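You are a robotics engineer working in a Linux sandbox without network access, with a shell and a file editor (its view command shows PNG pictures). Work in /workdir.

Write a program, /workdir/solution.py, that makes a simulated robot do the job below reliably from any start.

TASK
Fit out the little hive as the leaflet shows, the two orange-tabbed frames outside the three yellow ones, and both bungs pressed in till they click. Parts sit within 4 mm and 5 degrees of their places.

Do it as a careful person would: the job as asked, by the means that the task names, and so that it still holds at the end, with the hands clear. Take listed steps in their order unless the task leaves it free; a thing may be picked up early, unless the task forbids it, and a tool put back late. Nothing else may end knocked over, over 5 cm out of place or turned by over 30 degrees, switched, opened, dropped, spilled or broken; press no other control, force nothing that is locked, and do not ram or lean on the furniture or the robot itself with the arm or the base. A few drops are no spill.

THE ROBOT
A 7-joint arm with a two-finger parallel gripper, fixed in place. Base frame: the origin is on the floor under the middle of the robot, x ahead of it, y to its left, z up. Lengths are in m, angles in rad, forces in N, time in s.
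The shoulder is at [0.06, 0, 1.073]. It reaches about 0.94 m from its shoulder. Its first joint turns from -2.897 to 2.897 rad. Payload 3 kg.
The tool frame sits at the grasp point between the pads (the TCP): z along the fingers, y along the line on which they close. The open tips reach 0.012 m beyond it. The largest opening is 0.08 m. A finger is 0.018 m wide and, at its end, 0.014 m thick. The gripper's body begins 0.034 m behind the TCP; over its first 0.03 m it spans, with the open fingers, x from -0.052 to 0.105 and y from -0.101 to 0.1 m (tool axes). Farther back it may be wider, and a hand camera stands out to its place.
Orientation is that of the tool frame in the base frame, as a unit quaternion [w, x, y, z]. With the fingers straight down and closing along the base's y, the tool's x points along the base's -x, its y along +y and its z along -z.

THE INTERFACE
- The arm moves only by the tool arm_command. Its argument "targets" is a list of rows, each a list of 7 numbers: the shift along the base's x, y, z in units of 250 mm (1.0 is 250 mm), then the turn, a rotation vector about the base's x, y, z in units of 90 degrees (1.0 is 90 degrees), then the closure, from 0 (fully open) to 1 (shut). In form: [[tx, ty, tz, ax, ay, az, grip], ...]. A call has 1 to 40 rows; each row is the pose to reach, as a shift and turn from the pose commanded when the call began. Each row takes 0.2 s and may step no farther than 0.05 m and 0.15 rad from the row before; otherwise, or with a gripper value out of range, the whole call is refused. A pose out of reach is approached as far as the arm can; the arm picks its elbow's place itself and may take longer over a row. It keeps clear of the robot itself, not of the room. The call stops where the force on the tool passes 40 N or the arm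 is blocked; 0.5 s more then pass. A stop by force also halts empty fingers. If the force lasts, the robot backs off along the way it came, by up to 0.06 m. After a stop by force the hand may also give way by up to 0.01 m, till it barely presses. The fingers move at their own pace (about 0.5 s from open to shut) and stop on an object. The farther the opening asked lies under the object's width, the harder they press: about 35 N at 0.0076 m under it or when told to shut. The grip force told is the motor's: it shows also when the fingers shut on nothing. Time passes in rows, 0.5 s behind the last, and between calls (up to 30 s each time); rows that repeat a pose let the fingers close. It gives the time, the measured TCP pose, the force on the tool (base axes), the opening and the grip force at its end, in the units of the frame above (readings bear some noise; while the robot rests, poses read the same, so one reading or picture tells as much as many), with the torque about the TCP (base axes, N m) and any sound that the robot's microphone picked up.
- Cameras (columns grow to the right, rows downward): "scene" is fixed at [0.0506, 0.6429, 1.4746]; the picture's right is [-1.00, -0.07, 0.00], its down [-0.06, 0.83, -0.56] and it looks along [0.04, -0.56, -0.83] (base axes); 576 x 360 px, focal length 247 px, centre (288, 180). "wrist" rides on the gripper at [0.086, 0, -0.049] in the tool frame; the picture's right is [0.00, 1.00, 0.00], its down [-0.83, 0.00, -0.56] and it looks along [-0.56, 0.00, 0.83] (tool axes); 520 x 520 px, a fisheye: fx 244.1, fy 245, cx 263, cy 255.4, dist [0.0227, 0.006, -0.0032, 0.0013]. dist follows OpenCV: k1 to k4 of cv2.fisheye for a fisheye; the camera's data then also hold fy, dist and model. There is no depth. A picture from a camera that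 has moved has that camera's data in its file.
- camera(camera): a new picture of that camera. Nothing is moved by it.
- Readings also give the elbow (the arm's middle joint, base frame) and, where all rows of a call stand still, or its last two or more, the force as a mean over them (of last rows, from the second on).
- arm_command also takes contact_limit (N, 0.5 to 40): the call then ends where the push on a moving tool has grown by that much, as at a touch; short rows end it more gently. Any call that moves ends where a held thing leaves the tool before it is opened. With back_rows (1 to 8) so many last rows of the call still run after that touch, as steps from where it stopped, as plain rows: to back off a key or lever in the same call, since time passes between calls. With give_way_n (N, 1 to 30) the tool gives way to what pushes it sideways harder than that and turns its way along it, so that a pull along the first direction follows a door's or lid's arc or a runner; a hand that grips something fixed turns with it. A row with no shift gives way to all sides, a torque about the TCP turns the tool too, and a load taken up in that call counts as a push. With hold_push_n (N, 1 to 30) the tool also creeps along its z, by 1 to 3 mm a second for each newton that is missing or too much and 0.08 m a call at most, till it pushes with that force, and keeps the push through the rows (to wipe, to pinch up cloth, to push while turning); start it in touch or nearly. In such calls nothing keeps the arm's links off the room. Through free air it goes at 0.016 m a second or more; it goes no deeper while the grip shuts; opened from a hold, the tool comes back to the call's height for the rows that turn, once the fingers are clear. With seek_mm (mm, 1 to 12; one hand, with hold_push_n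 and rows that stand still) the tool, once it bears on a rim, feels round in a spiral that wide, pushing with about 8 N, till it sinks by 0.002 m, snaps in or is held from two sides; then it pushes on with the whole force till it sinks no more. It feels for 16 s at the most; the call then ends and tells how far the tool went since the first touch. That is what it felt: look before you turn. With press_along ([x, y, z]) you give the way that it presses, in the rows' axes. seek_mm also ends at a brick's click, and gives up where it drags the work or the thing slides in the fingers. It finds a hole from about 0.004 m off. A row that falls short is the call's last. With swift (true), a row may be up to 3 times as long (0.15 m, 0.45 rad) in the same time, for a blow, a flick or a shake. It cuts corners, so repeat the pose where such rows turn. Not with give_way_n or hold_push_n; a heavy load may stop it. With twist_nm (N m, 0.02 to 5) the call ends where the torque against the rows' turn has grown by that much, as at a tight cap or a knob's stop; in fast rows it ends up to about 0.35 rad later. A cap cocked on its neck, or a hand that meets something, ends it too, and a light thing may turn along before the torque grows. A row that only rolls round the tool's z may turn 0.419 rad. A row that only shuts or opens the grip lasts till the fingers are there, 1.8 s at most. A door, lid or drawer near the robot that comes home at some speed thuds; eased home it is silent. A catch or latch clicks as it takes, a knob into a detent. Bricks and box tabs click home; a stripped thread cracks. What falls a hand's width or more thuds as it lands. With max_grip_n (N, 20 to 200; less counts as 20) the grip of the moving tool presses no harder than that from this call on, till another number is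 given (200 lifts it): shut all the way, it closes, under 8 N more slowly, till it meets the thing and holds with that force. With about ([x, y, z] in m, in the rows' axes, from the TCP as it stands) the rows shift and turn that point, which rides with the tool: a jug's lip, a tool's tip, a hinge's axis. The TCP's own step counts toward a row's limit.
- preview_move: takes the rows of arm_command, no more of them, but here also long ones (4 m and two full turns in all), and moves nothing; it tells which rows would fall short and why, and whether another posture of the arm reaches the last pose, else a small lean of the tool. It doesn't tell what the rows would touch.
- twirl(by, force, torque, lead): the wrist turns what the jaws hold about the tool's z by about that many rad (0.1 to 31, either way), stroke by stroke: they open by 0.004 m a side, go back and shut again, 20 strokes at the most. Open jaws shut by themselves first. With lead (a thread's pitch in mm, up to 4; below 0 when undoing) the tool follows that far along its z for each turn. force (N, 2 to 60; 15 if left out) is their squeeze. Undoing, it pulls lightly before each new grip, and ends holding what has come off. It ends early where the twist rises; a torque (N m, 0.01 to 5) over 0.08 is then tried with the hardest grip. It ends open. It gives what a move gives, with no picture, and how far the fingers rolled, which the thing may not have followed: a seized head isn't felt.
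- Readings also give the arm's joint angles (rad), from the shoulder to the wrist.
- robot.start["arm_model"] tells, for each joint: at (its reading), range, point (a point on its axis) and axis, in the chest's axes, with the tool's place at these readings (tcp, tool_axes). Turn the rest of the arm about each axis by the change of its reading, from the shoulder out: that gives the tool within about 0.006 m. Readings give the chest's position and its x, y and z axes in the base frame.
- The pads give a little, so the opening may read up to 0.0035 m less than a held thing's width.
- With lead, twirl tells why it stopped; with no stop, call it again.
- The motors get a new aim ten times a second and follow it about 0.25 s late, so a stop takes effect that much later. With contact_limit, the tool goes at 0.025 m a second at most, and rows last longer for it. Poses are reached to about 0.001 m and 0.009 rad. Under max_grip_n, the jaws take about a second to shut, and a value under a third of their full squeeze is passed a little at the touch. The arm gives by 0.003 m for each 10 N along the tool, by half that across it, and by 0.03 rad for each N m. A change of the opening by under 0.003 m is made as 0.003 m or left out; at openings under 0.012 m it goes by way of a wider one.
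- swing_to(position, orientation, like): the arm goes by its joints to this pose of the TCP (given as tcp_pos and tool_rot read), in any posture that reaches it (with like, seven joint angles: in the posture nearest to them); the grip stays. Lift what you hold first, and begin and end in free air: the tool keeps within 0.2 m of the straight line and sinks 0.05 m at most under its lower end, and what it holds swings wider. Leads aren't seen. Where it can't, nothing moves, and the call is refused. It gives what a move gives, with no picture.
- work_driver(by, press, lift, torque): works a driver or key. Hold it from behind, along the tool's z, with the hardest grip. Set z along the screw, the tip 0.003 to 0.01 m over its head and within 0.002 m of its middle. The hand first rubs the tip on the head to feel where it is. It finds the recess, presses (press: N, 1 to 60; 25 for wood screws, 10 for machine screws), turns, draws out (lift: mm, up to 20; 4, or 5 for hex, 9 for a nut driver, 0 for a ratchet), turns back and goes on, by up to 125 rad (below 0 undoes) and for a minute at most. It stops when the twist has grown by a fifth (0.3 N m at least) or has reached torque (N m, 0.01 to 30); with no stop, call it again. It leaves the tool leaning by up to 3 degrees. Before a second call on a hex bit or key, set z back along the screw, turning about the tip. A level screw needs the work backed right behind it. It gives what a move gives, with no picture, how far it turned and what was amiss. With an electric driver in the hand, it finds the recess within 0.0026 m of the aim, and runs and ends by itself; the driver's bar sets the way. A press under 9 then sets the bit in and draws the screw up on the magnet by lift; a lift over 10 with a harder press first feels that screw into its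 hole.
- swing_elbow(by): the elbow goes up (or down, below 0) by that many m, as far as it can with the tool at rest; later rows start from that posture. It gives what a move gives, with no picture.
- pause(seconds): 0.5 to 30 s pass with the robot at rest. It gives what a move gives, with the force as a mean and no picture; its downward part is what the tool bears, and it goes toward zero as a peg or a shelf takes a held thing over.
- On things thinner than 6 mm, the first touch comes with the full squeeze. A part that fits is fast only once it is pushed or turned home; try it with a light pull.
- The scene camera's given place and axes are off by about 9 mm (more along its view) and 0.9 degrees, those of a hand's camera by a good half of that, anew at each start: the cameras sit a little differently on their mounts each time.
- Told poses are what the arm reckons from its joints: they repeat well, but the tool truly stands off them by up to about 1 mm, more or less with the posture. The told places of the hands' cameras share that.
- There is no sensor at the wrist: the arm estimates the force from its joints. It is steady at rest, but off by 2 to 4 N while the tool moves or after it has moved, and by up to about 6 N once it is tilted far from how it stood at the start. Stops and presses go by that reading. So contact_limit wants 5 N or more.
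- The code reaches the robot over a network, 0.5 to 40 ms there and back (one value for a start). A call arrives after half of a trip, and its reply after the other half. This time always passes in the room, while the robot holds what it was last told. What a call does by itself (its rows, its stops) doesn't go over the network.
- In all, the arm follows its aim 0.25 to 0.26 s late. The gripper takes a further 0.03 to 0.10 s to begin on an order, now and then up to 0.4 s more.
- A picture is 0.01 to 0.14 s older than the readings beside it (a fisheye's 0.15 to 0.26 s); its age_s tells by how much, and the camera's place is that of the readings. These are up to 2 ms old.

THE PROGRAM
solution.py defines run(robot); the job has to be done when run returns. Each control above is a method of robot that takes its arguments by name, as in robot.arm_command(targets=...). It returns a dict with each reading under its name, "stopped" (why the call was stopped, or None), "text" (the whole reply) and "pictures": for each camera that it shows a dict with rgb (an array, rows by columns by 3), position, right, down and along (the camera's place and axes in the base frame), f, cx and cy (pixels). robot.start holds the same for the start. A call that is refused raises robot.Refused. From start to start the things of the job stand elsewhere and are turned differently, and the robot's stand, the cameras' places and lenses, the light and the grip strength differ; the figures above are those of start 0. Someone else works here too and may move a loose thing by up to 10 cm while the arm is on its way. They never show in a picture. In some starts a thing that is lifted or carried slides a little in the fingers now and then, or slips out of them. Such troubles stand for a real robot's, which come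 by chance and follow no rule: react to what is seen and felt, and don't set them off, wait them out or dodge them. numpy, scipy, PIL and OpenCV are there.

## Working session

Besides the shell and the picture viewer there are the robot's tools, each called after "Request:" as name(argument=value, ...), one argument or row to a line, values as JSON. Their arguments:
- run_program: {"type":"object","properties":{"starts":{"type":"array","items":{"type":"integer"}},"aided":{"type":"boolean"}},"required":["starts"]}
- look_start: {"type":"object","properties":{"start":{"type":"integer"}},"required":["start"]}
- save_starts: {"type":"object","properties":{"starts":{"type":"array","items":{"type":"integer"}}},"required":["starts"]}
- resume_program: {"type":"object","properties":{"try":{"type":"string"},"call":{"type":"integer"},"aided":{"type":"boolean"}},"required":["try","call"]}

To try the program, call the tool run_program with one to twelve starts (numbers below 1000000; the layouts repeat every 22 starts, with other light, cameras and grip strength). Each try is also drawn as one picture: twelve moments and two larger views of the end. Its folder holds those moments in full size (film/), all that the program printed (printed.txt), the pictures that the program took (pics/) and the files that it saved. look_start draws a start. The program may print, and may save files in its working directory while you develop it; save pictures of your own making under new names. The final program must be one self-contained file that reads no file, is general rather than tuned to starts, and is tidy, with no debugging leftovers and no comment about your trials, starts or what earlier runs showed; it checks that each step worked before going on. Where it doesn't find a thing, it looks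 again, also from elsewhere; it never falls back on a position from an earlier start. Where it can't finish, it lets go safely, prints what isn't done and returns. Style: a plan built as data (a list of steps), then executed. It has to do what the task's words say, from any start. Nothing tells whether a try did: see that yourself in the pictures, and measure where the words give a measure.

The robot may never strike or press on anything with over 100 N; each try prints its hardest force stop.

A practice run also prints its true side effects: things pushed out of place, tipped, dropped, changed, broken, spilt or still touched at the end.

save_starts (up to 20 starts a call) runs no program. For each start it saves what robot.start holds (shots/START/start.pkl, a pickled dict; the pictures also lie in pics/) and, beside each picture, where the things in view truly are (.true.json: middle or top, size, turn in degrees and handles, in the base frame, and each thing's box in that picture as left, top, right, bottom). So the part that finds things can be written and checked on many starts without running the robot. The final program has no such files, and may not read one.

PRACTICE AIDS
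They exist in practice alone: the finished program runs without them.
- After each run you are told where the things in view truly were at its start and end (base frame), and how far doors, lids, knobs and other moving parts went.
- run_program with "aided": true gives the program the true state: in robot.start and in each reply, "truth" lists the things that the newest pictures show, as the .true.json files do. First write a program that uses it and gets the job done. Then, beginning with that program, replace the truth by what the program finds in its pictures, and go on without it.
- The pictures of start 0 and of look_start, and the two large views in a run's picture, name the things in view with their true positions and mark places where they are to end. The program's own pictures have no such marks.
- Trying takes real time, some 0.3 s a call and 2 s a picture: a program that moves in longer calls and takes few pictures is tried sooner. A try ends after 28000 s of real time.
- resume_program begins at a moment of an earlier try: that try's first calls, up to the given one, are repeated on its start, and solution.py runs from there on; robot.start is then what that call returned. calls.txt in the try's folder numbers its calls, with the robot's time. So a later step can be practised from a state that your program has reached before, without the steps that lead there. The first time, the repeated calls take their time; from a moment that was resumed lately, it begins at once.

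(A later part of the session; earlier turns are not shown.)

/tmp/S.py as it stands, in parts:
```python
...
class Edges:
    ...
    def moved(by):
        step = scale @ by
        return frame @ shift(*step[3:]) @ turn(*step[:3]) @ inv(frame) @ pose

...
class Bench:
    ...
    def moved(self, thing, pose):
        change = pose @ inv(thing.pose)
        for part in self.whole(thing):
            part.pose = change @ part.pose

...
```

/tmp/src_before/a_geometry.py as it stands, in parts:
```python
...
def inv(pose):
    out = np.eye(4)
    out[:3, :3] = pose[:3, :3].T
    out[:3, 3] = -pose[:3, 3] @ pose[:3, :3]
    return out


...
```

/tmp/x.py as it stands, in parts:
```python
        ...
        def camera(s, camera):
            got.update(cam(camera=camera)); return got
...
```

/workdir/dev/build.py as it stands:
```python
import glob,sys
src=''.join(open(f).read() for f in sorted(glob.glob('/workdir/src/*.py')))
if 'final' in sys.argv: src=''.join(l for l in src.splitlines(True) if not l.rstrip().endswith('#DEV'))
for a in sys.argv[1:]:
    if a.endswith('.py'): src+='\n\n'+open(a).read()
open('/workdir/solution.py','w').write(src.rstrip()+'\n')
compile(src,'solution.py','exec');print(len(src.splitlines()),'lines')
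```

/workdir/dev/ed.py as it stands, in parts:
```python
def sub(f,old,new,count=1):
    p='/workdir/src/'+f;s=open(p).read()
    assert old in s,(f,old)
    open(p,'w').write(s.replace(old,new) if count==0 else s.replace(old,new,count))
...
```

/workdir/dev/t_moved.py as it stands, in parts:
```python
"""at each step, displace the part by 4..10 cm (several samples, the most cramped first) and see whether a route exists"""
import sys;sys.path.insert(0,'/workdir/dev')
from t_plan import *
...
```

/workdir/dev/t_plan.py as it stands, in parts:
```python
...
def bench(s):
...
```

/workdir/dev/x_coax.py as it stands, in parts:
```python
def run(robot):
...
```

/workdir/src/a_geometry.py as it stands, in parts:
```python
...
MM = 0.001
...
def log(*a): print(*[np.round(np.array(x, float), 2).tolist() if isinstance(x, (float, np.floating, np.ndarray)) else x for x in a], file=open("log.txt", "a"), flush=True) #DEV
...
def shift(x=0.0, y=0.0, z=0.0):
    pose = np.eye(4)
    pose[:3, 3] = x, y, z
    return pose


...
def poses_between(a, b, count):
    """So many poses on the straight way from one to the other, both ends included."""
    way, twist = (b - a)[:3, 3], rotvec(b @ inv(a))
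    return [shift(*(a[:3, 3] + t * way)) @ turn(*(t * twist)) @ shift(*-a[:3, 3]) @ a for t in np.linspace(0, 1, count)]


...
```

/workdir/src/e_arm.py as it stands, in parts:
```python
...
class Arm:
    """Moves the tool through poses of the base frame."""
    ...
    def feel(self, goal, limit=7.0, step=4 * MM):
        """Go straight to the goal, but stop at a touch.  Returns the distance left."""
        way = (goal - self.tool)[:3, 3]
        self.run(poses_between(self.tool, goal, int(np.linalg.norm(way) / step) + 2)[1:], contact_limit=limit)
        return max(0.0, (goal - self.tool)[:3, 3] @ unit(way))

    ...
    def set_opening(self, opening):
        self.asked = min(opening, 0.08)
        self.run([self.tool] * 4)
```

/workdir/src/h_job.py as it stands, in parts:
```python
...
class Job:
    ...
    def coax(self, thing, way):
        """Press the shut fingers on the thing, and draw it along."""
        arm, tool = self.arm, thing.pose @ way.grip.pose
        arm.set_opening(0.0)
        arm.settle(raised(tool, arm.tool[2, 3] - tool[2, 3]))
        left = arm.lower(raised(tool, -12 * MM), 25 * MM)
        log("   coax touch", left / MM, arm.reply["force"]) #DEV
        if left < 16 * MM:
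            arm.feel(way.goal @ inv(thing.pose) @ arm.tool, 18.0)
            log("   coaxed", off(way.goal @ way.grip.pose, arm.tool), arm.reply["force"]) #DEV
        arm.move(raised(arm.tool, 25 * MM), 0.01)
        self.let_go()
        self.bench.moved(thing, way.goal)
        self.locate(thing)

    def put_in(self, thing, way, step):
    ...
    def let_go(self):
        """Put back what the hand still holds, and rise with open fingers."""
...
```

Request:
run_program(
  starts=[0,6,13],
)

```text
start 0: the program ran to its end; ended at 793 s after 384 calls; force stops 0; side effects: none; picture: runs/030_start0/film.png
truly, at the start (base frame, m): hive box middle [0.759, 0.25, 0.805], turned -3.0 degrees; full comb frame middle [0.755, -0.074, 0.797], turned -90.0 degrees; wax sheet frame middle [0.755, 0.04, 0.797], turned -90.0 degrees; wax sheet frame middle [0.755, -0.036, 0.797], turned -90.0 degrees; wax sheet frame middle [0.755, -0.15, 0.797], turned -90.0 degrees; full comb frame middle [0.755, -0.112, 0.797], turned -90.0 degrees; queen excluder grid middle [0.755, 0.002, 0.794], turned -90.0 degrees; green feeder middle [0.619, 0.045, 0.766], turned -127.0 degrees; cork float middle [0.569, -0.111, 0.763], turned 32.0 degrees; entrance gate middle [0.524, 0.234, 0.752], turned 4.0 degrees; crown board middle [0.576, 0.543, 0.754], turned -103.0 degrees; hive roof middle [0.779, 0.512, 0.777], turned -96.0 degrees; red bung middle [0.586, 0.234, 0.751], turned -172.0 degrees; red bung middle [0.542, 0.32, 0.751], turned 178.0 degrees
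truly, at the end (base frame, m): hive box middle [0.759, 0.25, 0.805], turned -3.0 degrees; full comb frame middle [0.755, -0.074, 0.797], turned -90.0 degrees; wax sheet frame middle [0.755, 0.04, 0.797], turned -90.0 degrees; wax sheet frame middle [0.755, -0.036, 0.797], turned -90.0 degrees; wax sheet frame middle [0.755, -0.15, 0.797], turned -90.0 degrees; full comb frame middle [0.755, -0.112, 0.797], turned -90.0 degrees; queen excluder grid middle [0.755, 0.002, 0.794], turned -90.0 degrees; green feeder middle [0.6, 0.022, 0.762], turned -46.0 degrees; cork float middle [0.57, -0.1, 0.757], turned 69.0 degrees; entrance gate middle [0.52, 0.261, 0.749], turned 4.0 degrees; crown board middle [0.576, 0.543, 0.754], turned -103.0 degrees; hive roof middle [0.779, 0.512, 0.777], turned -96.0 degrees; red bung middle [0.586, 0.234, 0.751], turned -172.0 degrees; red bung middle [0.528, 0.345, 0.751], turned 58.0 degrees
float tilt 0 -> 0 want [-4. 25.  0.] got [-8. 19.  0.] lean 0
float tilt 109 -> 109 want [-4. 25.  0.] got [8. 7. 0.] lean 0
bung tilt 0 -> 0 want [-19.  16.   0.] got [-5.  4.  0.] lean 0
bung tilt 49 -> 90 want [23.  9.  0.] got [16.  9.  1.] lean 0
bung tilt 90 -> 90 want [19. 16.  0.] got [ 5. 11.  0.] lean 0
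bung tilt 90 -> 180 want [25.  0.  0.] got [ 27. -13.  -3.] lean 0
gate tilt 90 -> 90 want [-8. 44.  0.] got [-6. 40. -0.] lean 0
gate tilt 61 -> 61 want [-4. 25.  0.] got [-0.  2.  0.] lean 0
feeder tilt 0 -> 0 want [-45.   0.   0.] got [-10.  -0.   0.] lean 0
feeder tilt 90 -> 90 want [-34.  29.   0.] got [-0.  1.  0.] lean 0

start 6: the program ran to its end; ended at 802 s after 390 calls; force stops 0; side effects: none; picture: runs/030_start6/film.png
truly, at the start (base frame, m): hive box middle [0.695, 0.145, 0.805], turned -164.0 degrees; full comb frame middle [0.705, -0.124, 0.797], turned -90.0 degrees; wax sheet frame middle [0.705, -0.01, 0.797], turned -90.0 degrees; wax sheet frame middle [0.705, -0.086, 0.797], turned -90.0 degrees; wax sheet frame middle [0.705, -0.2, 0.797], turned -90.0 degrees; full comb frame middle [0.705, -0.162, 0.797], turned -90.0 degrees; queen excluder grid middle [0.705, -0.048, 0.794], turned -90.0 degrees; green feeder middle [0.533, -0.055, 0.766], turned -174.0 degrees; cork float middle [0.58, -0.19, 0.763], turned -42.0 degrees; entrance gate middle [0.441, 0.146, 0.752], turned -11.0 degrees; crown board middle [0.505, 0.589, 0.754], turned 89.0 degrees; hive roof middle [0.713, 0.496, 0.777], turned 74.0 degrees; red bung middle [0.49, 0.394, 0.751], turned -1.0 degrees; red bung middle [0.515, 0.342, 0.751], turned 4.0 degrees
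truly, at the end (base frame, m): hive box middle [0.695, 0.145, 0.805], turned -164.0 degrees; full comb frame middle [0.705, -0.124, 0.797], turned -90.0 degrees; wax sheet frame middle [0.705, -0.01, 0.797], turned -90.0 degrees; wax sheet frame middle [0.705, -0.086, 0.797], turned -90.0 degrees; wax sheet frame middle [0.705, -0.2, 0.797], turned -90.0 degrees; full comb frame middle [0.705, -0.162, 0.797], turned -90.0 degrees; queen excluder grid middle [0.705, -0.048, 0.794], turned -90.0 degrees; green feeder middle [0.525, -0.057, 0.762], turned -137.0 degrees; cork float middle [0.58, -0.189, 0.763], turned -42.0 degrees; entrance gate middle [0.441, 0.236, 0.749], turned -13.0 degrees; crown board middle [0.505, 0.589, 0.754], turned 89.0 degrees; hive roof middle [0.713, 0.496, 0.777], turned 74.0 degrees; red bung middle [0.441, 0.401, 0.755], turned -103.0 degrees; red bung middle [0.515, 0.342, 0.751], turned 4.0 degrees
float tilt 0 -> 0 want [-12.  22.   0.] got [-0.  1.  0.] lean 0
float no landing
bung tilt 0 -> 0 want [19. 16.  0.] got [3. 3. 0.] lean 0
bung tilt 48 -> 90 want [25.  0.  0.] got [14. 13.  1.] lean 0
bung tilt 90 -> 90 want [25.  0.  0.] got [ 0.  1. -0.] lean 0
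bung tilt 90 -> 90 want [25.  0.  0.] got [0. 0. 0.] lean 0
gate tilt 90 -> 61 want [35. 61.  0.] got [ 5.  5. -3.] lean 0
gate tilt 61 -> 61 want [34. 29.  0.] got [ 2.  1. -0.] lean 0
feeder tilt 0 -> 0 want [ 12. -22.   0.] got [ 1. -3.  0.] lean 0
feeder tilt 90 -> 90 want [-4. 25.  0.] got [0. 2. 0.] lean 0

start 13: the program ran to its end; ended at 934 s after 439 calls; force stops 0; side effects: none; picture: runs/030_start13/film.png
truly, at the start (base frame, m): hive box middle [0.683, 0.132, 0.805], turned 7.0 degrees; full comb frame middle [0.705, -0.124, 0.797], turned -90.0 degrees; wax sheet frame middle [0.705, -0.01, 0.797], turned -90.0 degrees; wax sheet frame middle [0.705, -0.086, 0.797], turned -90.0 degrees; wax sheet frame middle [0.705, -0.2, 0.797], turned -90.0 degrees; full comb frame middle [0.705, -0.162, 0.797], turned -90.0 degrees; queen excluder grid middle [0.705, -0.048, 0.794], turned -90.0 degrees; green feeder middle [0.593, -0.262, 0.766], turned -2.0 degrees; cork float middle [0.517, -0.048, 0.763], turned -107.0 degrees; entrance gate middle [0.452, 0.159, 0.752], turned 45.0 degrees; crown board middle [0.568, 0.62, 0.754], turned 92.0 degrees; hive roof middle [0.715, 0.366, 0.777], turned 6.0 degrees; red bung middle [0.473, 0.269, 0.751], turned -59.0 degrees; red bung middle [0.465, 0.389, 0.751], turned 129.0 degrees
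truly, at the end (base frame, m): hive box middle [0.683, 0.132, 0.805], turned 7.0 degrees; full comb frame middle [0.705, -0.124, 0.797], turned -90.0 degrees; wax sheet frame middle [0.705, -0.01, 0.797], turned -90.0 degrees; wax sheet frame middle [0.705, -0.086, 0.797], turned -90.0 degrees; wax sheet frame middle [0.705, -0.2, 0.797], turned -90.0 degrees; full comb frame middle [0.705, -0.162, 0.797], turned -90.0 degrees; queen excluder grid middle [0.705, -0.048, 0.794], turned -90.0 degrees; green feeder middle [0.56, -0.21, 0.762], turned -150.0 degrees; cork float middle [0.5, -0.078, 0.757], turned -176.0 degrees; entrance gate middle [0.459, 0.2, 0.749], turned 74.0 degrees; crown board middle [0.568, 0.62, 0.754], turned 92.0 degrees; hive roof middle [0.715, 0.366, 0.777], turned 6.0 degrees; red bung middle [0.469, 0.286, 0.754], turned 102.0 degrees; red bung middle [0.465, 0.389, 0.751], turned 129.0 degrees
float tilt 0 -> 0 want [ 22. -39.   0.] got [ 1. -0.  0.] lean 0
float tilt 109 -> 90 want [ 54. -45.   0.] got [-3. -5.  4.] lean 0
bung tilt 0 -> 0 want [-4. 25.  0.] got [-1.  3.  0.] lean 0
bung tilt 48 -> 90 want [-13.  22.   0.] got [-7. 10.  1.] lean 0
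bung tilt 90 -> 180 want [-13.  22.   0.] got [-7. 28. -3.] lean 0
bung tilt 90 -> 49 want [-13.  22.   0.] got [-12.   4.  -1.] lean 0
gate tilt 90 -> 90 want [35. 61.  0.] got [0. 0. 0.] lean 0
gate tilt 61 -> 61 want [34. 29.  0.] got [-1.  0.  0.] lean 0
feeder tilt 0 -> 0 want [-22.  39.   0.] got [-3. 12.  0.] lean 0
feeder tilt 90 -> 90 want [-8. 44.  0.] got [-1.  9.  0.] lean 0
```

```bash
cd /workdir; for s in 0 6 13; do grep -E "coax" runs/030_start$s/log.txt | paste - - | cut -c1-170; done
```

```text
   coax touch 10.69 [-0.5, 0.3, 0.5]	   coaxed [0.1, -1.1, 1.4, -0.1, 0.0, -0.2] [0.0, -0.8, 0.3]
   coax touch 9.73 [-0.3, -0.9, -0.1]	   coaxed [-1.2, -0.1, 0.8, 0.1, -0.1, 0.2] [0.8, -1.3, 3.5]
   coax touch 10.8 [-0.1, -0.6, 1.4]	   coaxed [0.2, 0.5, 0.6, -0.3, -0.2, 0.0] [-0.7, -0.5, 1.8]
   coax touch 9.49 [-0.5, -0.8, 1.9]	   coaxed [-1.0, 1.0, -0.4, -0.1, -0.5, 0.1] [-0.9, 0.5, 6.4]
   coax touch 9.49 [-0.7, -0.3, 0.8]	   coaxed [-0.6, 0.5, 1.3, 0.2, -0.1, -0.2] [0.6, -0.2, 4.1]
   coax touch 9.93 [0.1, -0.1, 0.1]	   coaxed [-0.7, 0.2, 2.1, 0.2, 0.0, 0.0] [0.2, -1.4, 2.4]
   coax touch 11.31 [0.2, -1.1, 0.3]	   coaxed [0.4, -0.3, 0.3, -0.2, 0.1, 0.0] [1.1, -1.0, -0.5]
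   coax touch 9.85 [-0.6, -0.7, 0.2]	   coaxed [0.1, -0.5, 1.9, -0.2, 0.1, -0.0] [0.5, -0.4, -0.2]
   coax touch 10.23 [-0.1, -0.3, 1.0]	   coaxed [0.8, -0.2, 1.7, -0.0, 0.0, -0.0] [0.5, -1.7, -1.0]
   coax touch 11.14 [0.3, 1.3, 1.9]	   coaxed [-0.0, -0.3, 0.7, 0.6, -0.1, 0.2] [-2.6, -0.4, 1.4]
   coax touch 10.32 [0.0, -0.4, 2.4]	   coaxed [0.6, -0.5, 1.7, 0.0, -0.1, 0.0] [0.0, -0.2, 1.0]
   coax touch 10.89 [-0.6, -0.7, 2.1]	   coaxed [0.5, -0.3, 1.8, -0.0, 0.1, -0.0] [0.0, -0.3, 1.4]
   coax touch 9.59 [-0.8, -0.7, 1.9]	   coaxed [-0.7, 0.3, 2.1, 0.1, 0.0, -0.2] [-1.2, -0.6, 1.4]
   coax touch 9.79 [-0.7, 0.6, 2.0]	   coaxed [0.3, 0.1, 2.7, 0.1, -0.1, -0.0] [-0.3, -0.1, 1.1]
   coax touch 9.93 [-1.3, 0.0, 2.9]	   coaxed [0.2, 0.2, 1.9, 0.1, 0.1, 0.2] [-0.3, -0.1, 1.0]
   coax touch 11.71 [-0.2, -0.1, 1.0]	   coaxed [0.2, 0.2, 0.8, -0.0, 0.1, -0.0] [0.1, 0.2, 2.0]
   coax touch 9.73 [0.6, -0.2, 3.3]	   coaxed [0.3, -0.3, 2.3, 0.2, 0.0, 0.1] [-0.3, 0.4, 1.5]
   coax touch 10.63 [-0.3, 0.5, 2.2]	   coaxed [0.3, -0.0, 1.3, -0.1, 0.1, -0.1] [-0.5, 0.1, 2.3]
   coax touch 11.29 [-0.2, 2.0, 1.8]	   coaxed [-0.2, -0.4, 0.9, -0.1, 0.0, 0.5] [-0.6, 1.9, -0.9]
   coax touch 11.61 [-0.5, 0.3, 1.3]	   coaxed [0.4, 0.0, 0.8, 0.1, 0.0, 0.1] [-1.2, 2.4, -1.9]
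   coax touch 10.68 [-0.2, 0.4, 2.1]	   coaxed [0.0, 0.3, 0.7, 0.1, 0.0, 0.2] [0.8, -0.5, -0.5]
   coax touch 11.5 [-0.5, 0.8, 0.5]	   coaxed [0.7, -0.2, 1.1, 0.1, 0.2, 0.1] [0.2, -0.5, 0.2]
   coax touch 10.18 [0.7, 0.8, -0.3]	   coaxed [-0.1, -0.2, 0.0, 0.1, 0.2, 0.0] [0.2, -0.3, 4.3]
   coax touch 10.29 [-0.1, -0.3, 1.8]	   coaxed [-0.4, 0.4, -1.1, -0.1, -0.1, -0.1] [-0.7, -0.9, 7.0]
   coax touch 10.53 [-1.5, -0.2, 0.8]	   coaxed [0.4, 0.2, 1.6, 0.2, 0.1, -0.1] [-2.2, -0.8, -1.2]
   coax touch 11.13 [-0.2, 1.4, 0.1]	   coaxed [0.4, 0.3, 1.0, 0.1, 0.0, -0.0] [-1.1, -0.2, 0.2]
   coax touch 10.75 [-0.1, 2.5, 0.9]	   coaxed [-0.2, -0.1, 1.5, 0.1, 0.0, -0.0] [-0.4, 0.4, -0.3]
   coax touch 11.03 [-0.1, 1.4, 0.0]	   coaxed [-0.9, -0.2, 0.7, 0.2, 0.0, 0.2] [-0.2, 1.1, -1.1]
```

```bash
cd /workdir; cat > /tmp/e.py <<'E'
import sys;sys.path.insert(0,'/workdir/dev')
from ed import *
sub('h_job.py','''            arm.feel(way.goal @ inv(thing.pose) @ arm.tool, 18.0)
''','''            path = poses_between(arm.tool, way.goal @ inv(thing.pose) @ arm.tool, 20)
            arm.run([arm.tool] * 3 + path, hold_push_n=6.0, press_along=[0, 0, -1])
''')
sub('h_job.py','''        self.let_go()
        self.bench.moved(thing, way.goal)
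''','''        self.let_go()
        arm.set_opening(0.08)
        self.bench.moved(thing, way.goal)
''')
E
python3 /tmp/e.py; python3 dev/build.py dev/x_coax.py
```

```text
2272 lines
```

Request:
run_program(
  starts=[6,13],
)

```text
start 6: the program ran to its end; ended at 656 s after 312 calls; force stops 0; side effects: none; picture: runs/031_start6/film.png
truly, at the start (base frame, m): hive box middle [0.695, 0.145, 0.805], turned -164.0 degrees; full comb frame middle [0.705, -0.124, 0.797], turned -90.0 degrees; wax sheet frame middle [0.705, -0.01, 0.797], turned -90.0 degrees; wax sheet frame middle [0.705, -0.086, 0.797], turned -90.0 degrees; wax sheet frame middle [0.705, -0.2, 0.797], turned -90.0 degrees; full comb frame middle [0.705, -0.162, 0.797], turned -90.0 degrees; queen excluder grid middle [0.705, -0.048, 0.794], turned -90.0 degrees; green feeder middle [0.533, -0.055, 0.766], turned -174.0 degrees; cork float middle [0.58, -0.19, 0.763], turned -42.0 degrees; entrance gate middle [0.441, 0.146, 0.752], turned -11.0 degrees; crown board middle [0.505, 0.589, 0.754], turned 89.0 degrees; hive roof middle [0.713, 0.496, 0.777], turned 74.0 degrees; red bung middle [0.49, 0.394, 0.751], turned -1.0 degrees; red bung middle [0.515, 0.342, 0.751], turned 4.0 degrees
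truly, at the end (base frame, m): hive box middle [0.695, 0.145, 0.805], turned -164.0 degrees; full comb frame middle [0.705, -0.124, 0.797], turned -90.0 degrees; wax sheet frame middle [0.705, -0.01, 0.797], turned -90.0 degrees; wax sheet frame middle [0.705, -0.086, 0.797], turned -90.0 degrees; wax sheet frame middle [0.705, -0.2, 0.797], turned -90.0 degrees; full comb frame middle [0.705, -0.162, 0.797], turned -90.0 degrees; queen excluder grid middle [0.705, -0.048, 0.794], turned -90.0 degrees; green feeder middle [0.525, -0.02, 0.762], turned 41.0 degrees; cork float middle [0.57, -0.172, 0.763], turned -42.0 degrees; entrance gate middle [0.474, 0.268, 0.749], turned -11.0 degrees; crown board middle [0.505, 0.589, 0.754], turned 89.0 degrees; hive roof middle [0.713, 0.496, 0.777], turned 74.0 degrees; red bung middle [0.473, 0.401, 0.751], turned -151.0 degrees; red bung middle [0.515, 0.342, 0.751], turned 4.0 degrees
float tilt 0 -> 0 want [-12.  22.   0.] got [-10.  18.   0.] lean 0
float no landing
bung tilt 0 -> 0 want [19. 16.  0.] got [18. 15.  0.] lean 0
bung tilt 48 -> 0 want [25.  0.  0.] got [ 2. 13. -3.] lean 0
bung tilt 0 -> 49 want [25.  0.  0.] got [11.  2.  3.] lean 0
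bung tilt 90 -> 180 want [25.  0.  0.] got [32.  1. -3.] lean 0
gate tilt 90 -> 61 want [35. 61.  0.] got [ 6.  5. -3.] lean 0
gate tilt 61 -> 61 want [34. 29.  0.] got [31. 26.  0.] lean 0
feeder tilt 0 -> 0 want [-12.  22.   0.] got [-11.  21.   0.] lean 0
feeder tilt 90 -> 90 want [-4. 25.  0.] got [-0. 17.  0.] lean 0

start 13: the program ran to its end; ended at 703 s after 336 calls; force stops 2, the hardest at 40 N; side effects: none; picture: runs/031_start13/film.png
truly, at the start (base frame, m): hive box middle [0.683, 0.132, 0.805], turned 7.0 degrees; full comb frame middle [0.705, -0.124, 0.797], turned -90.0 degrees; wax sheet frame middle [0.705, -0.01, 0.797], turned -90.0 degrees; wax sheet frame middle [0.705, -0.086, 0.797], turned -90.0 degrees; wax sheet frame middle [0.705, -0.2, 0.797], turned -90.0 degrees; full comb frame middle [0.705, -0.162, 0.797], turned -90.0 degrees; queen excluder grid middle [0.705, -0.048, 0.794], turned -90.0 degrees; green feeder middle [0.593, -0.262, 0.766], turned -2.0 degrees; cork float middle [0.517, -0.048, 0.763], turned -107.0 degrees; entrance gate middle [0.452, 0.159, 0.752], turned 45.0 degrees; crown board middle [0.568, 0.62, 0.754], turned 92.0 degrees; hive roof middle [0.715, 0.366, 0.777], turned 6.0 degrees; red bung middle [0.473, 0.269, 0.751], turned -59.0 degrees; red bung middle [0.465, 0.389, 0.751], turned 129.0 degrees
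truly, at the end (base frame, m): hive box middle [0.683, 0.132, 0.805], turned 7.0 degrees; full comb frame middle [0.705, -0.124, 0.797], turned -90.0 degrees; wax sheet frame middle [0.705, -0.01, 0.797], turned -90.0 degrees; wax sheet frame middle [0.705, -0.086, 0.797], turned -90.0 degrees; wax sheet frame middle [0.705, -0.2, 0.797], turned -90.0 degrees; full comb frame middle [0.705, -0.162, 0.797], turned -90.0 degrees; queen excluder grid middle [0.705, -0.048, 0.794], turned -90.0 degrees; green feeder middle [0.557, -0.183, 0.762], turned -153.0 degrees; cork float middle [0.504, -0.078, 0.757], turned -170.0 degrees; entrance gate middle [0.454, 0.206, 0.749], turned 45.0 degrees; crown board middle [0.568, 0.62, 0.754], turned 92.0 degrees; hive roof middle [0.715, 0.366, 0.777], turned 6.0 degrees; red bung middle [0.473, 0.27, 0.751], turned -59.0 degrees; red bung middle [0.452, 0.373, 0.754], turned 69.0 degrees
float tilt 0 -> 0 want [ 22. -39.   0.] got [ 5. -8.  0.] lean 0
float tilt 109 -> 91 want [ 54. -45.   0.] got [ 4. -1.  5.] lean 0
bung tilt 0 -> 0 want [-4. 25.  0.] got [-3. 24.  0.] lean 0
bung tilt 48 -> 90 want [ -4. -25.   0.] got [ -3. -11.   1.] lean 0
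bung tilt 90 -> 180 want [ -4. -25.   0.] got [-16. -26.  -3.] lean 0
bung tilt 90 -> 90 want [ -4. -25.   0.] got [-10. -30.   0.] lean 0
gate tilt 90 -> 90 want [ 8. 44.  0.] got [ 4. 47.  0.] lean 0
gate trouble the hand met something on its way to the gate
feeder tilt 0 -> 0 want [-22.  39.   0.] got [-21.  39.   0.] lean 0
feeder tilt 90 -> 90 want [-8. 44.  0.] got [-4. 36.  0.] lean 0
```

```bash
cd /workdir; for s in 6 13; do grep -E "coax|stop:" runs/031_start$s/log.txt | grep -B1 -A1 -E "coax" | grep -v "^--" | sed 's/stopped in row.*as the tool got/touch/' | grep -v "stop: touch" | cut -c1-200; echo; done
```

```text
   coax touch 11.05 [-1.2, 1.2, 3.0]
   coaxed [-0.1, -1.4, 0.9, 0.1, -0.2, -0.5] [2.2, -2.5, 5.7]
   coax touch 10.44 [-0.2, 0.2, 1.5]
   coaxed [0.2, -0.2, 1.8, -0.1, 0.0, 0.0] [-1.8, -1.7, 7.3]
   coax touch 11.11 [-0.3, -0.1, 3.3]
   coaxed [-0.3, -0.0, 0.2, -0.3, 0.0, -0.2] [-1.0, 0.4, 4.4]
   coax touch 10.29 [0.2, 1.0, 1.9]
   coaxed [0.3, 0.0, 9.8, -0.3, 0.2, 0.0] [1.3, 1.9, 1.3]
   coax touch 9.8 [-0.5, 0.9, 2.3]
   coaxed [-0.3, 0.8, 0.8, -0.1, -0.1, -0.0] [0.4, 0.9, 6.1]
   coax touch 10.14 [0.1, 0.3, 1.0]
   coaxed [-0.0, 0.0, 15.0, 0.1, 0.0, 0.3] [-0.7, 0.7, 3.1]
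   coax touch 11.25 [-1.4, -0.4, 3.2]
   coaxed [0.3, 0.0, 0.9, -0.0, 0.3, -0.3] [-3.5, -1.9, 7.1]
   coax touch 9.54 [0.6, 0.9, 1.6]
   coaxed [-1.2, -1.1, 2.4, 0.1, -0.1, -0.1] [0.6, -1.4, 7.2]
   coax touch 10.34 [-0.4, -0.1, 2.8]
   coaxed [-0.2, 0.4, 1.5, 0.3, 0.1, -0.0] [-1.1, 0.3, 3.7]

   coax touch 10.93 [-0.2, 0.7, 1.1]
   stop: stopped in row 10: the force on the tool passed its limit at 40 N (the readings are from after the stop); the commanded pose is now the measured one [] [-1.1, 0.1, -0.9] [0.17, -0.2, -0.15]
   coaxed [18.2, 30.8, 0.6, -0.2, -0.3, -0.1] [-1.1, 0.1, -0.9]
   coax touch 11.06 [-1.3, 1.9, 3.4]
   stop: stopped in row 7: the force on the tool passed its limit at 40 N (the readings are from after the stop); the commanded pose is now the measured one [] [-1.1, 0.7, -0.1] [0.04, -0.06, -0.12]
   coaxed [51.9, 42.1, 1.0, -0.1, 0.0, -1.9] [-1.1, 0.7, -0.1]
   coax touch 11.13 [-0.7, -0.7, 0.7]
   coaxed [-0.8, -0.7, 1.2, 0.2, -0.1, -0.1] [0.8, -3.4, 6.2]
   coax touch 11.05 [-0.6, 0.6, 1.0]
   coaxed [-0.5, 0.5, 1.9, -0.1, 0.1, 0.0] [1.0, 3.0, 3.8]
   coax touch 10.59 [0.5, 0.0, -0.6]
   coaxed [-1.0, 0.9, -0.6, 0.1, 0.2, -0.0] [0.2, 1.7, 3.5]
   coax touch 10.47 [0.4, 0.3, 0.5]
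   coaxed [-1.4, 0.6, -1.7, 0.1, 0.1, -0.2] [-0.1, 1.3, 8.5]
   coax touch 10.93 [0.3, 0.7, 0.0]
   coaxed [-1.1, -1.0, 0.9, 0.2, -0.2, -0.1] [-0.9, -3.4, 6.4]
   coax touch 11.14 [-2.1, 0.7, 1.0]
   coaxed [-2.0, -1.5, 1.0, 0.5, -0.3, 0.5] [1.6, -2.1, 6.4]
   coax touch 11.43 [-1.1, 1.4, 2.6]
   coaxed [-0.6, -0.1, 0.6, -0.0, -0.1, -0.1] [1.7, -2.3, 4.8]
```

```bash
cd /workdir; sed -n 24,42p runs/031_start13/calls.txt | tr '\n' ';'; grep -n -B6 -m1 "passed its limit" runs/031_start13/log.txt | cut -c1-150; cat > /tmp/probe.py <<'E'
def run(robot):
    arm = Arm(robot); arm.asked = 0
    print(arm.tool.round(3), arm.joints)
    for k in range(9):
        goal = shift(22 * MM / 10, -39 * MM / 10) @ arm.tool
        arm.run([arm.tool] * (3 if k == 0 else 0) + poses_between(arm.tool, goal, 3)[1:], hold_push_n=6.0, press_along=[0, 0, -1])
        print((arm.tool[:3, 3] / MM).round(1), arm.reply["force"], arm.reply["wrist_torque"], arm.reply["stopped"], arm.reply["time_s"])
        if k in (1, 3, 8): robot.camera(camera="wrist")
    print(arm.reply["text"])
E
python3 dev/build.py /tmp/probe.py
```

```text
24 36.6 s camera;25 69.1 s swing_to;26 71.2 s arm_command;27 71.2 s camera;28 72.8 s arm_command;29 73.7 s arm_command;30 74.6 s arm_command;31 79.3 s arm_command;32 81.7 s arm_command;33 84.2 s arm_command;34 85.5 s arm_command;35 87.2 s arm_command;36 88.9 s arm_command;37 91.4 s arm_command;38 91.4 s camera;39 92.4 s arm_command;40 96.3 s swing_to;41 97.9 s arm_command;42 97.9 s camera;10-holder [0.59, 0.58, 0.23, 0.19, 0.17]
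11-   search gate [512.44, 512.24, 512.13, 512.05, 511.83, 493.1, 492.99, 491.8] [[451.0, 159.0, 751.0]]
12-   seen gate 0.77 0.96 [451.19, 159.17, 751.07] 90.0
13-   confirm float 0.61 0.96 [0.5, -0.5, 0.0, 0.0, 0.0, 0.0]
14-   stop: stopped in row 9: the force on the tool changed by as much as was asked; the commanded pose now lies on the row's line, as far along as th
15-   coax touch 10.93 [-0.2, 0.7, 1.1]
16:   stop: stopped in row 10: the force on the tool passed its limit at 40 N (the readings are from after the stop); the commanded pose is now the me
2259 lines
```

Request:
resume_program(
  try="031_start13",
  call=32,
)

```text
start 13: the program ran to its end; ended at 90 s after 12 calls; force stops 0; side effects: hive float is still touched; picture: runs/032_start13/film.png
truly, at the start (base frame, m): hive box middle [0.683, 0.132, 0.805], turned 7.0 degrees; full comb frame middle [0.705, -0.124, 0.797], turned -90.0 degrees; wax sheet frame middle [0.705, -0.01, 0.797], turned -90.0 degrees; wax sheet frame middle [0.705, -0.086, 0.797], turned -90.0 degrees; wax sheet frame middle [0.705, -0.2, 0.797], turned -90.0 degrees; full comb frame middle [0.705, -0.162, 0.797], turned -90.0 degrees; queen excluder grid middle [0.705, -0.048, 0.794], turned -90.0 degrees; green feeder middle [0.593, -0.262, 0.766], turned -2.0 degrees; cork float middle [0.517, -0.048, 0.763], turned -107.0 degrees; entrance gate middle [0.452, 0.159, 0.752], turned 45.0 degrees; crown board middle [0.568, 0.62, 0.754], turned 92.0 degrees; hive roof middle [0.715, 0.366, 0.777], turned 6.0 degrees; red bung middle [0.473, 0.269, 0.751], turned -59.0 degrees; red bung middle [0.465, 0.389, 0.751], turned 129.0 degrees
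truly, at the end (base frame, m): hive box middle [0.683, 0.132, 0.805], turned 7.0 degrees; full comb frame middle [0.705, -0.124, 0.797], turned -90.0 degrees; wax sheet frame middle [0.705, -0.01, 0.797], turned -90.0 degrees; wax sheet frame middle [0.705, -0.086, 0.797], turned -90.0 degrees; wax sheet frame middle [0.705, -0.2, 0.797], turned -90.0 degrees; full comb frame middle [0.705, -0.162, 0.797], turned -90.0 degrees; queen excluder grid middle [0.705, -0.048, 0.794], turned -90.0 degrees; green feeder middle [0.593, -0.262, 0.766], turned -2.0 degrees; cork float middle [0.535, -0.082, 0.763], turned -107.0 degrees; entrance gate middle [0.452, 0.159, 0.752], turned 45.0 degrees; crown board middle [0.568, 0.62, 0.754], turned 92.0 degrees; red bung middle [0.473, 0.269, 0.751], turned -59.0 degrees; red bung middle [0.465, 0.389, 0.751], turned 129.0 degrees
[[-1.    -0.002  0.004  0.516]
 [-0.002  1.     0.004 -0.05 ]
 [-0.004  0.004 -1.     0.798]
 [ 0.     0.     0.     1.   ]] [ 0.016  0.321 -0.105  2.52   0.124  0.3   -0.202]
[518.2 -52.8 798.1] [-3.6, 2.7, 4.5] [0.11, -0.3, -0.19] None 83.2
[520.6 -56.3 798.1] [-3.5, 4.1, 5.6] [0.06, -0.15, -0.08] None 84.1
[523.  -60.3 798.2] [-2.0, 4.4, 6.3] [-0.06, 0.06, -0.07] None 85.0
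[525.7 -64.2 798. ] [-1.6, 3.9, 8.2] [0.0, 0.17, -0.08] None 85.9
[527.  -68.3 798.2] [-2.9, 3.8, 6.5] [-0.1, -0.08, 0.01] None 86.8
[528.8 -72.6 798. ] [-2.0, 3.5, 5.9] [0.08, -0.08, 0.21] None 87.7
[532.  -76.6 798.1] [-0.8, 4.1, 4.5] [-0.09, 0.0, -0.08] None 88.7
[533.6 -81.  798.1] [-0.3, 3.5, 4.9] [0.07, 0.01, -0.08] None 89.5
[535.3 -84.4 798. ] [-2.5, 3.2, 4.9] [0.14, -0.01, -0.1] None 90.5
time_s: 90.5
tcp_pos: [0.5353, -0.0844, 0.798]
tool_rot: [0.002, -0.001, 1.0, 0.003]
force: [-2.5, 3.2, 4.9]
wrist_torque: [0.14, -0.01, -0.1]
gripper_width: 0.0
grip_force: 30.5
joint angles: [-0.049, 0.365, -0.108, 2.44, 0.131, 0.339, -0.276]
elbow: [0.2489, -0.0179, 1.3389]
joints allow a turn about the tool's z of: [2.967, -4.189]
chest position: [0.0, 0.0001, 1.0729]
chest axes: [[1.0, 0.0, 0.0001], [0.0, 1.0, -0.0001], [-0.0001, 0.0001, 1.0]]
```

```bash
cd /workdir; cat > /tmp/probe.py <<'E'
def run(robot):
    arm = Arm(robot); arm.asked = 0
    for k in range(6):
        goal = shift(22 * MM * (-1) ** k, -39 * MM * (-1) ** k) @ arm.tool
        try: arm.run([arm.tool] * 3 + poses_between(arm.tool, goal, 20), hold_push_n=6.0, press_along=[0, 0, -1], **({"contact_limit": 20.0} if k > 2 else {}))
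        except Trouble as t: print(t)
        print((arm.tool[:3, 3] / MM).round(1), arm.reply["force"], arm.reply["wrist_torque"], arm.reply["stopped"], arm.reply["time_s"], arm.joints)
        if k == 0: print(arm.reply["text"]); robot.camera(camera="wrist")
E
python3 dev/build.py /tmp/probe.py
```

```text
2258 lines
```

Request:
resume_program(
  try="031_start13",
  call=32,
)

```text
start 13: the program ran to its end; ended at 112 s after 7 calls; force stops 0; side effects: hive float is still touched; picture: runs/033_start13/film.png
truly, at the start (base frame, m): hive box middle [0.683, 0.132, 0.805], turned 7.0 degrees; full comb frame middle [0.705, -0.124, 0.797], turned -90.0 degrees; wax sheet frame middle [0.705, -0.01, 0.797], turned -90.0 degrees; wax sheet frame middle [0.705, -0.086, 0.797], turned -90.0 degrees; wax sheet frame middle [0.705, -0.2, 0.797], turned -90.0 degrees; full comb frame middle [0.705, -0.162, 0.797], turned -90.0 degrees; queen excluder grid middle [0.705, -0.048, 0.794], turned -90.0 degrees; green feeder middle [0.593, -0.262, 0.766], turned -2.0 degrees; cork float middle [0.517, -0.048, 0.763], turned -107.0 degrees; entrance gate middle [0.452, 0.159, 0.752], turned 45.0 degrees; crown board middle [0.568, 0.62, 0.754], turned 92.0 degrees; hive roof middle [0.715, 0.366, 0.777], turned 6.0 degrees; red bung middle [0.473, 0.269, 0.751], turned -59.0 degrees; red bung middle [0.465, 0.389, 0.751], turned 129.0 degrees
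truly, at the end (base frame, m): hive box middle [0.683, 0.132, 0.805], turned 7.0 degrees; full comb frame middle [0.705, -0.124, 0.797], turned -90.0 degrees; wax sheet frame middle [0.705, -0.01, 0.797], turned -90.0 degrees; wax sheet frame middle [0.705, -0.086, 0.797], turned -90.0 degrees; wax sheet frame middle [0.705, -0.2, 0.797], turned -90.0 degrees; full comb frame middle [0.705, -0.162, 0.797], turned -90.0 degrees; queen excluder grid middle [0.705, -0.048, 0.794], turned -90.0 degrees; green feeder middle [0.593, -0.262, 0.766], turned -2.0 degrees; cork float middle [0.521, -0.05, 0.763], turned -107.0 degrees; entrance gate middle [0.452, 0.159, 0.752], turned 45.0 degrees; crown board middle [0.568, 0.62, 0.754], turned 92.0 degrees; hive roof middle [0.715, 0.366, 0.777], turned 6.0 degrees; red bung middle [0.473, 0.269, 0.751], turned -59.0 degrees; red bung middle [0.465, 0.389, 0.751], turned 129.0 degrees
[538.1 -88.3 798.1] [-3.4, 3.3, 6.1] [-0.12, -0.1, 0.02] None 86.8 [-0.056  0.37  -0.108  2.429  0.131  0.344 -0.283]
time_s: 86.8
tcp_pos: [0.5381, -0.0883, 0.7981]
tool_rot: [0.002, -0.001, 1.0, 0.003]
force: [-3.4, 3.3, 6.1]
wrist_torque: [-0.12, -0.1, 0.02]
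gripper_width: 0.0
grip_force: 31.2
joint angles: [-0.056, 0.37, -0.108, 2.429, 0.131, 0.344, -0.283]
elbow: [0.25, -0.02, 1.3379]
joints allow a turn about the tool's z of: [2.967, -4.189]
chest position: [-0.0001, 0.0001, 1.0729]
chest axes: [[1.0, 0.0, 0.0002], [0.0, 1.0, -0.0001], [-0.0002, 0.0001, 1.0]]
[516.7 -50.6 798. ] [2.0, -3.0, 5.0] [0.38, 0.05, -0.18] None 91.9 [ 0.014  0.323 -0.103  2.519  0.122  0.297 -0.202]
[537.7 -88.4 798.1] [-1.3, 4.1, 5.8] [0.07, -0.06, -0.13] None 97.0 [-0.059  0.37  -0.105  2.429  0.129  0.344 -0.283]
[517.4 -51.3 797.9] [1.4, -2.9, 7.0] [0.07, -0.06, 0.09] None 102.1 [ 0.01   0.325 -0.103  2.517  0.119  0.297 -0.201]
[538.1 -87.5 798. ] [-2.3, 4.8, 5.5] [-0.19, -0.05, 0.03] None 107.2 [-0.059  0.37  -0.105  2.429  0.126  0.344 -0.278]
[516.4 -51.  797.9] [2.7, -3.1, 5.1] [0.21, 0.11, -0.02] None 112.3 [ 0.009  0.323 -0.099  2.52   0.117  0.297 -0.199]
```

```bash
cd /workdir; cat > /tmp/probe.py <<'E'
def run(robot):
    print(robot.start["text"]); robot.camera(camera="wrist"); robot.camera(camera="scene")
E
python3 dev/build.py /tmp/probe.py
```

```text
2252 lines
```

Request:
resume_program(
  try="031_start13",
  call=33,
)

```text
start 13: the program ran to its end; ended at 84 s after 2 calls; force stops 1, the hardest at 40 N; side effects: none; picture: runs/034_start13/film.png
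truly, at the start (base frame, m): hive box middle [0.683, 0.132, 0.805], turned 7.0 degrees; full comb frame middle [0.705, -0.124, 0.797], turned -90.0 degrees; wax sheet frame middle [0.705, -0.01, 0.797], turned -90.0 degrees; wax sheet frame middle [0.705, -0.086, 0.797], turned -90.0 degrees; wax sheet frame middle [0.705, -0.2, 0.797], turned -90.0 degrees; full comb frame middle [0.705, -0.162, 0.797], turned -90.0 degrees; queen excluder grid middle [0.705, -0.048, 0.794], turned -90.0 degrees; green feeder middle [0.593, -0.262, 0.766], turned -2.0 degrees; cork float middle [0.517, -0.048, 0.763], turned -107.0 degrees; entrance gate middle [0.452, 0.159, 0.752], turned 45.0 degrees; crown board middle [0.568, 0.62, 0.754], turned 92.0 degrees; hive roof middle [0.715, 0.366, 0.777], turned 6.0 degrees; red bung middle [0.473, 0.269, 0.751], turned -59.0 degrees; red bung middle [0.465, 0.389, 0.751], turned 129.0 degrees
truly, at the end (base frame, m): hive box middle [0.683, 0.132, 0.805], turned 7.0 degrees; full comb frame middle [0.705, -0.124, 0.797], turned -90.0 degrees; wax sheet frame middle [0.705, -0.01, 0.797], turned -90.0 degrees; wax sheet frame middle [0.705, -0.086, 0.797], turned -90.0 degrees; wax sheet frame middle [0.705, -0.2, 0.797], turned -90.0 degrees; full comb frame middle [0.705, -0.162, 0.797], turned -90.0 degrees; queen excluder grid middle [0.705, -0.048, 0.794], turned -90.0 degrees; green feeder middle [0.593, -0.262, 0.766], turned -2.0 degrees; cork float middle [0.522, -0.056, 0.763], turned -107.0 degrees; entrance gate middle [0.452, 0.159, 0.752], turned 45.0 degrees; crown board middle [0.568, 0.62, 0.754], turned 92.0 degrees; hive roof middle [0.715, 0.366, 0.777], turned 6.0 degrees; red bung middle [0.473, 0.269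, 0.751], turned -59.0 degrees; red bung middle [0.465, 0.389, 0.751], turned 129.0 degrees
time_s: 84.2
tcp_pos: [0.5217, -0.0579, 0.7983]
tool_rot: [0.003, -0.001, 1.0, 0.003]
force: [-1.1, 0.1, -0.9]
wrist_torque: [0.17, -0.2, -0.15]
gripper_width: 0.0
grip_force: 30.8
joint angles: [-0.002, 0.332, -0.103, 2.499, 0.129, 0.311, -0.225]
elbow: [0.2409, -0.009, 1.3451]
joints allow a turn about the tool's z of: [2.967, -4.363]
chest position: [0.0, 0.0, 1.0729]
chest axes: [[1.0, 0.0, 0.0001], [0.0, 1.0, 0.0], [-0.0001, 0.0, 1.0]]
stops so far: 1, the hardest at 40 N
stopped in row 10: the force on the tool passed its limit at 40 N (the readings are from after the stop); the commanded pose is now the measured one
```

```bash
cd /workdir; source dev/sh.sh; cat > /tmp/e.py <<'E'
import sys;sys.path.insert(0,'/workdir/dev')
from ed import *
sub('h_job.py','way.goal @ inv(thing.pose) @ arm.tool, 20)','way.goal @ inv(thing.pose) @ arm.tool, 37)')
E
python3 /tmp/e.py; python3 dev/build.py; rm /tmp/stuck_*.pkl; (python3 dev/t_drop.py 'range(22)' 2 > /tmp/drop2.txt 2>&1 &) ; python3 dev/t_cases.py all > /tmp/cases2.txt 2>&1; grep -c " ok " /tmp/cases2.txt; grep -v " ok " /tmp/cases2.txt
```

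```text
2248 lines
Still running in the background as job /tmp/bash_jobs.1000/0620e81fddfb (pid 21807).
```

```bash
cat /tmp/bash_jobs.1000/0620e81fddfb/stdout; wc -l /tmp/drop2.txt; grep -E "STUCK|LOOP|Error|COAX" /tmp/drop2.txt; tail -1 /tmp/drop2.txt
```

```text
2248 lines
117
019_start17_2      feeder        z0.897 t0    d7    a0    seen 1 WRONG 9s
019_start2_1       float         z0.777 t0    d278  a64   seen 0 MISS 7s
019_start2_4       grid          z0.84 t133  d1    a1    seen 0 UNSEEN 9s
019_start3_2       grid          z0.745 t87   d391  a15   seen 0 MISS 10s
019_start9_2       float         z0.777 t0    d216  a132  seen 0 MISS 7s
020_start10_31     grid          z0.86 t23   d247  a120  seen 1 WRONG 8s
022_start10_101    hive          z0.805 t0    d1    a0    seen 0 UNSEEN 4s
022_start2_65      crown board   z0.763 t166  d21   a152  seen 1 WRONG 9s
022_start4_35      grid          z0.837 t65   d25   a53   seen 0 MISS 8s
022_start7_45      yellow frame  z0.811 t88   d201  a56   seen 0 MISS 9s
113 /tmp/drop2.txt
 1 bung     rest 1 gap 29 rack         STUCK (11s)
 2 float    rest 1 gap 30 rack         COAX(2s)[0>0odd 70] [45>45 30] 15>15 (8s)
 3 feeder   rest 1 gap 11 rack         COAX(1s)[0>0odd 70] [16>44odd 47] 0>0 (12s)
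 4 bung     rest 3 gap 12 hive         COAX(1s)[40>40odd 70] [2>2odd 95] [44>36odd 10] [30>12 9] 28>20 (62s)
 8 feeder   rest 1 gap  4 rack         COAX(1s)[0>0odd 70] [1>1odd 25] [58>32odd 376] 0>0 (28s)
 8 feeder   rest 1 gap  5 rack         COAX(1s)[0>0odd 45] [4>56odd 476] 0>0 (10s)
 8 float    rest 1 gap 10 rack         STUCK (4s)
 8 bung     rest 1 gap 30 rack         COAX(0s)[0>0odd 70] [14>14 33] 39>10 (10s)
 9 gate     rest 2 gap 36 hive         COAX(0s)[0>0odd 70] [0>0 94] [59>52odd 320] 56>2 (35s)
11 gate     rest 1 gap  6 hive         COAX(1s)[40>40odd 70] [1>1 100] 56>2 (15s)
11 bung     rest 3 gap  1 holder       COAX(1s)[40>40odd 70] [24>46odd 144] [30>12 13] 39>10 (18s)
12 gate     rest 0 gap  7 holder       [15>14 175] 56>2 (3s)
```

```bash
cd /workdir; python3 dev/build.py; rm -rf /tmp/src_035; cp -r src /tmp/src_035; cat > dev/verdict.py <<'E'
"""summary of a batch from its logs"""
import sys,glob,re
for d in sorted(glob.glob(f'/workdir/runs/{sys.argv[1]}_start*'),key=lambda d:int(d.split('start')[1])):
    p=open(d+'/printed.txt').read().strip().splitlines()
    try: L=open(d+'/log.txt').read()
    except OSError: L=''
    print(d.split('start')[1],p[-1:][0][:80] if p else '', '| hive drags',L.count('way hive'),'coax',L.count('coax touch'),'misses',len([1 for m in re.findall(r'left \[.*?\] (\S+)',L) if float(m)>10]),'|',[l.split(': ',1)[-1][:40] for l in p[:-1]])
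E
(while true; do free -m | awk '/Mem/{print $3}'; sleep 5; done > /tmp/mem.txt 2>&1 &) ; sleep 1
```

```text
2248 lines
```

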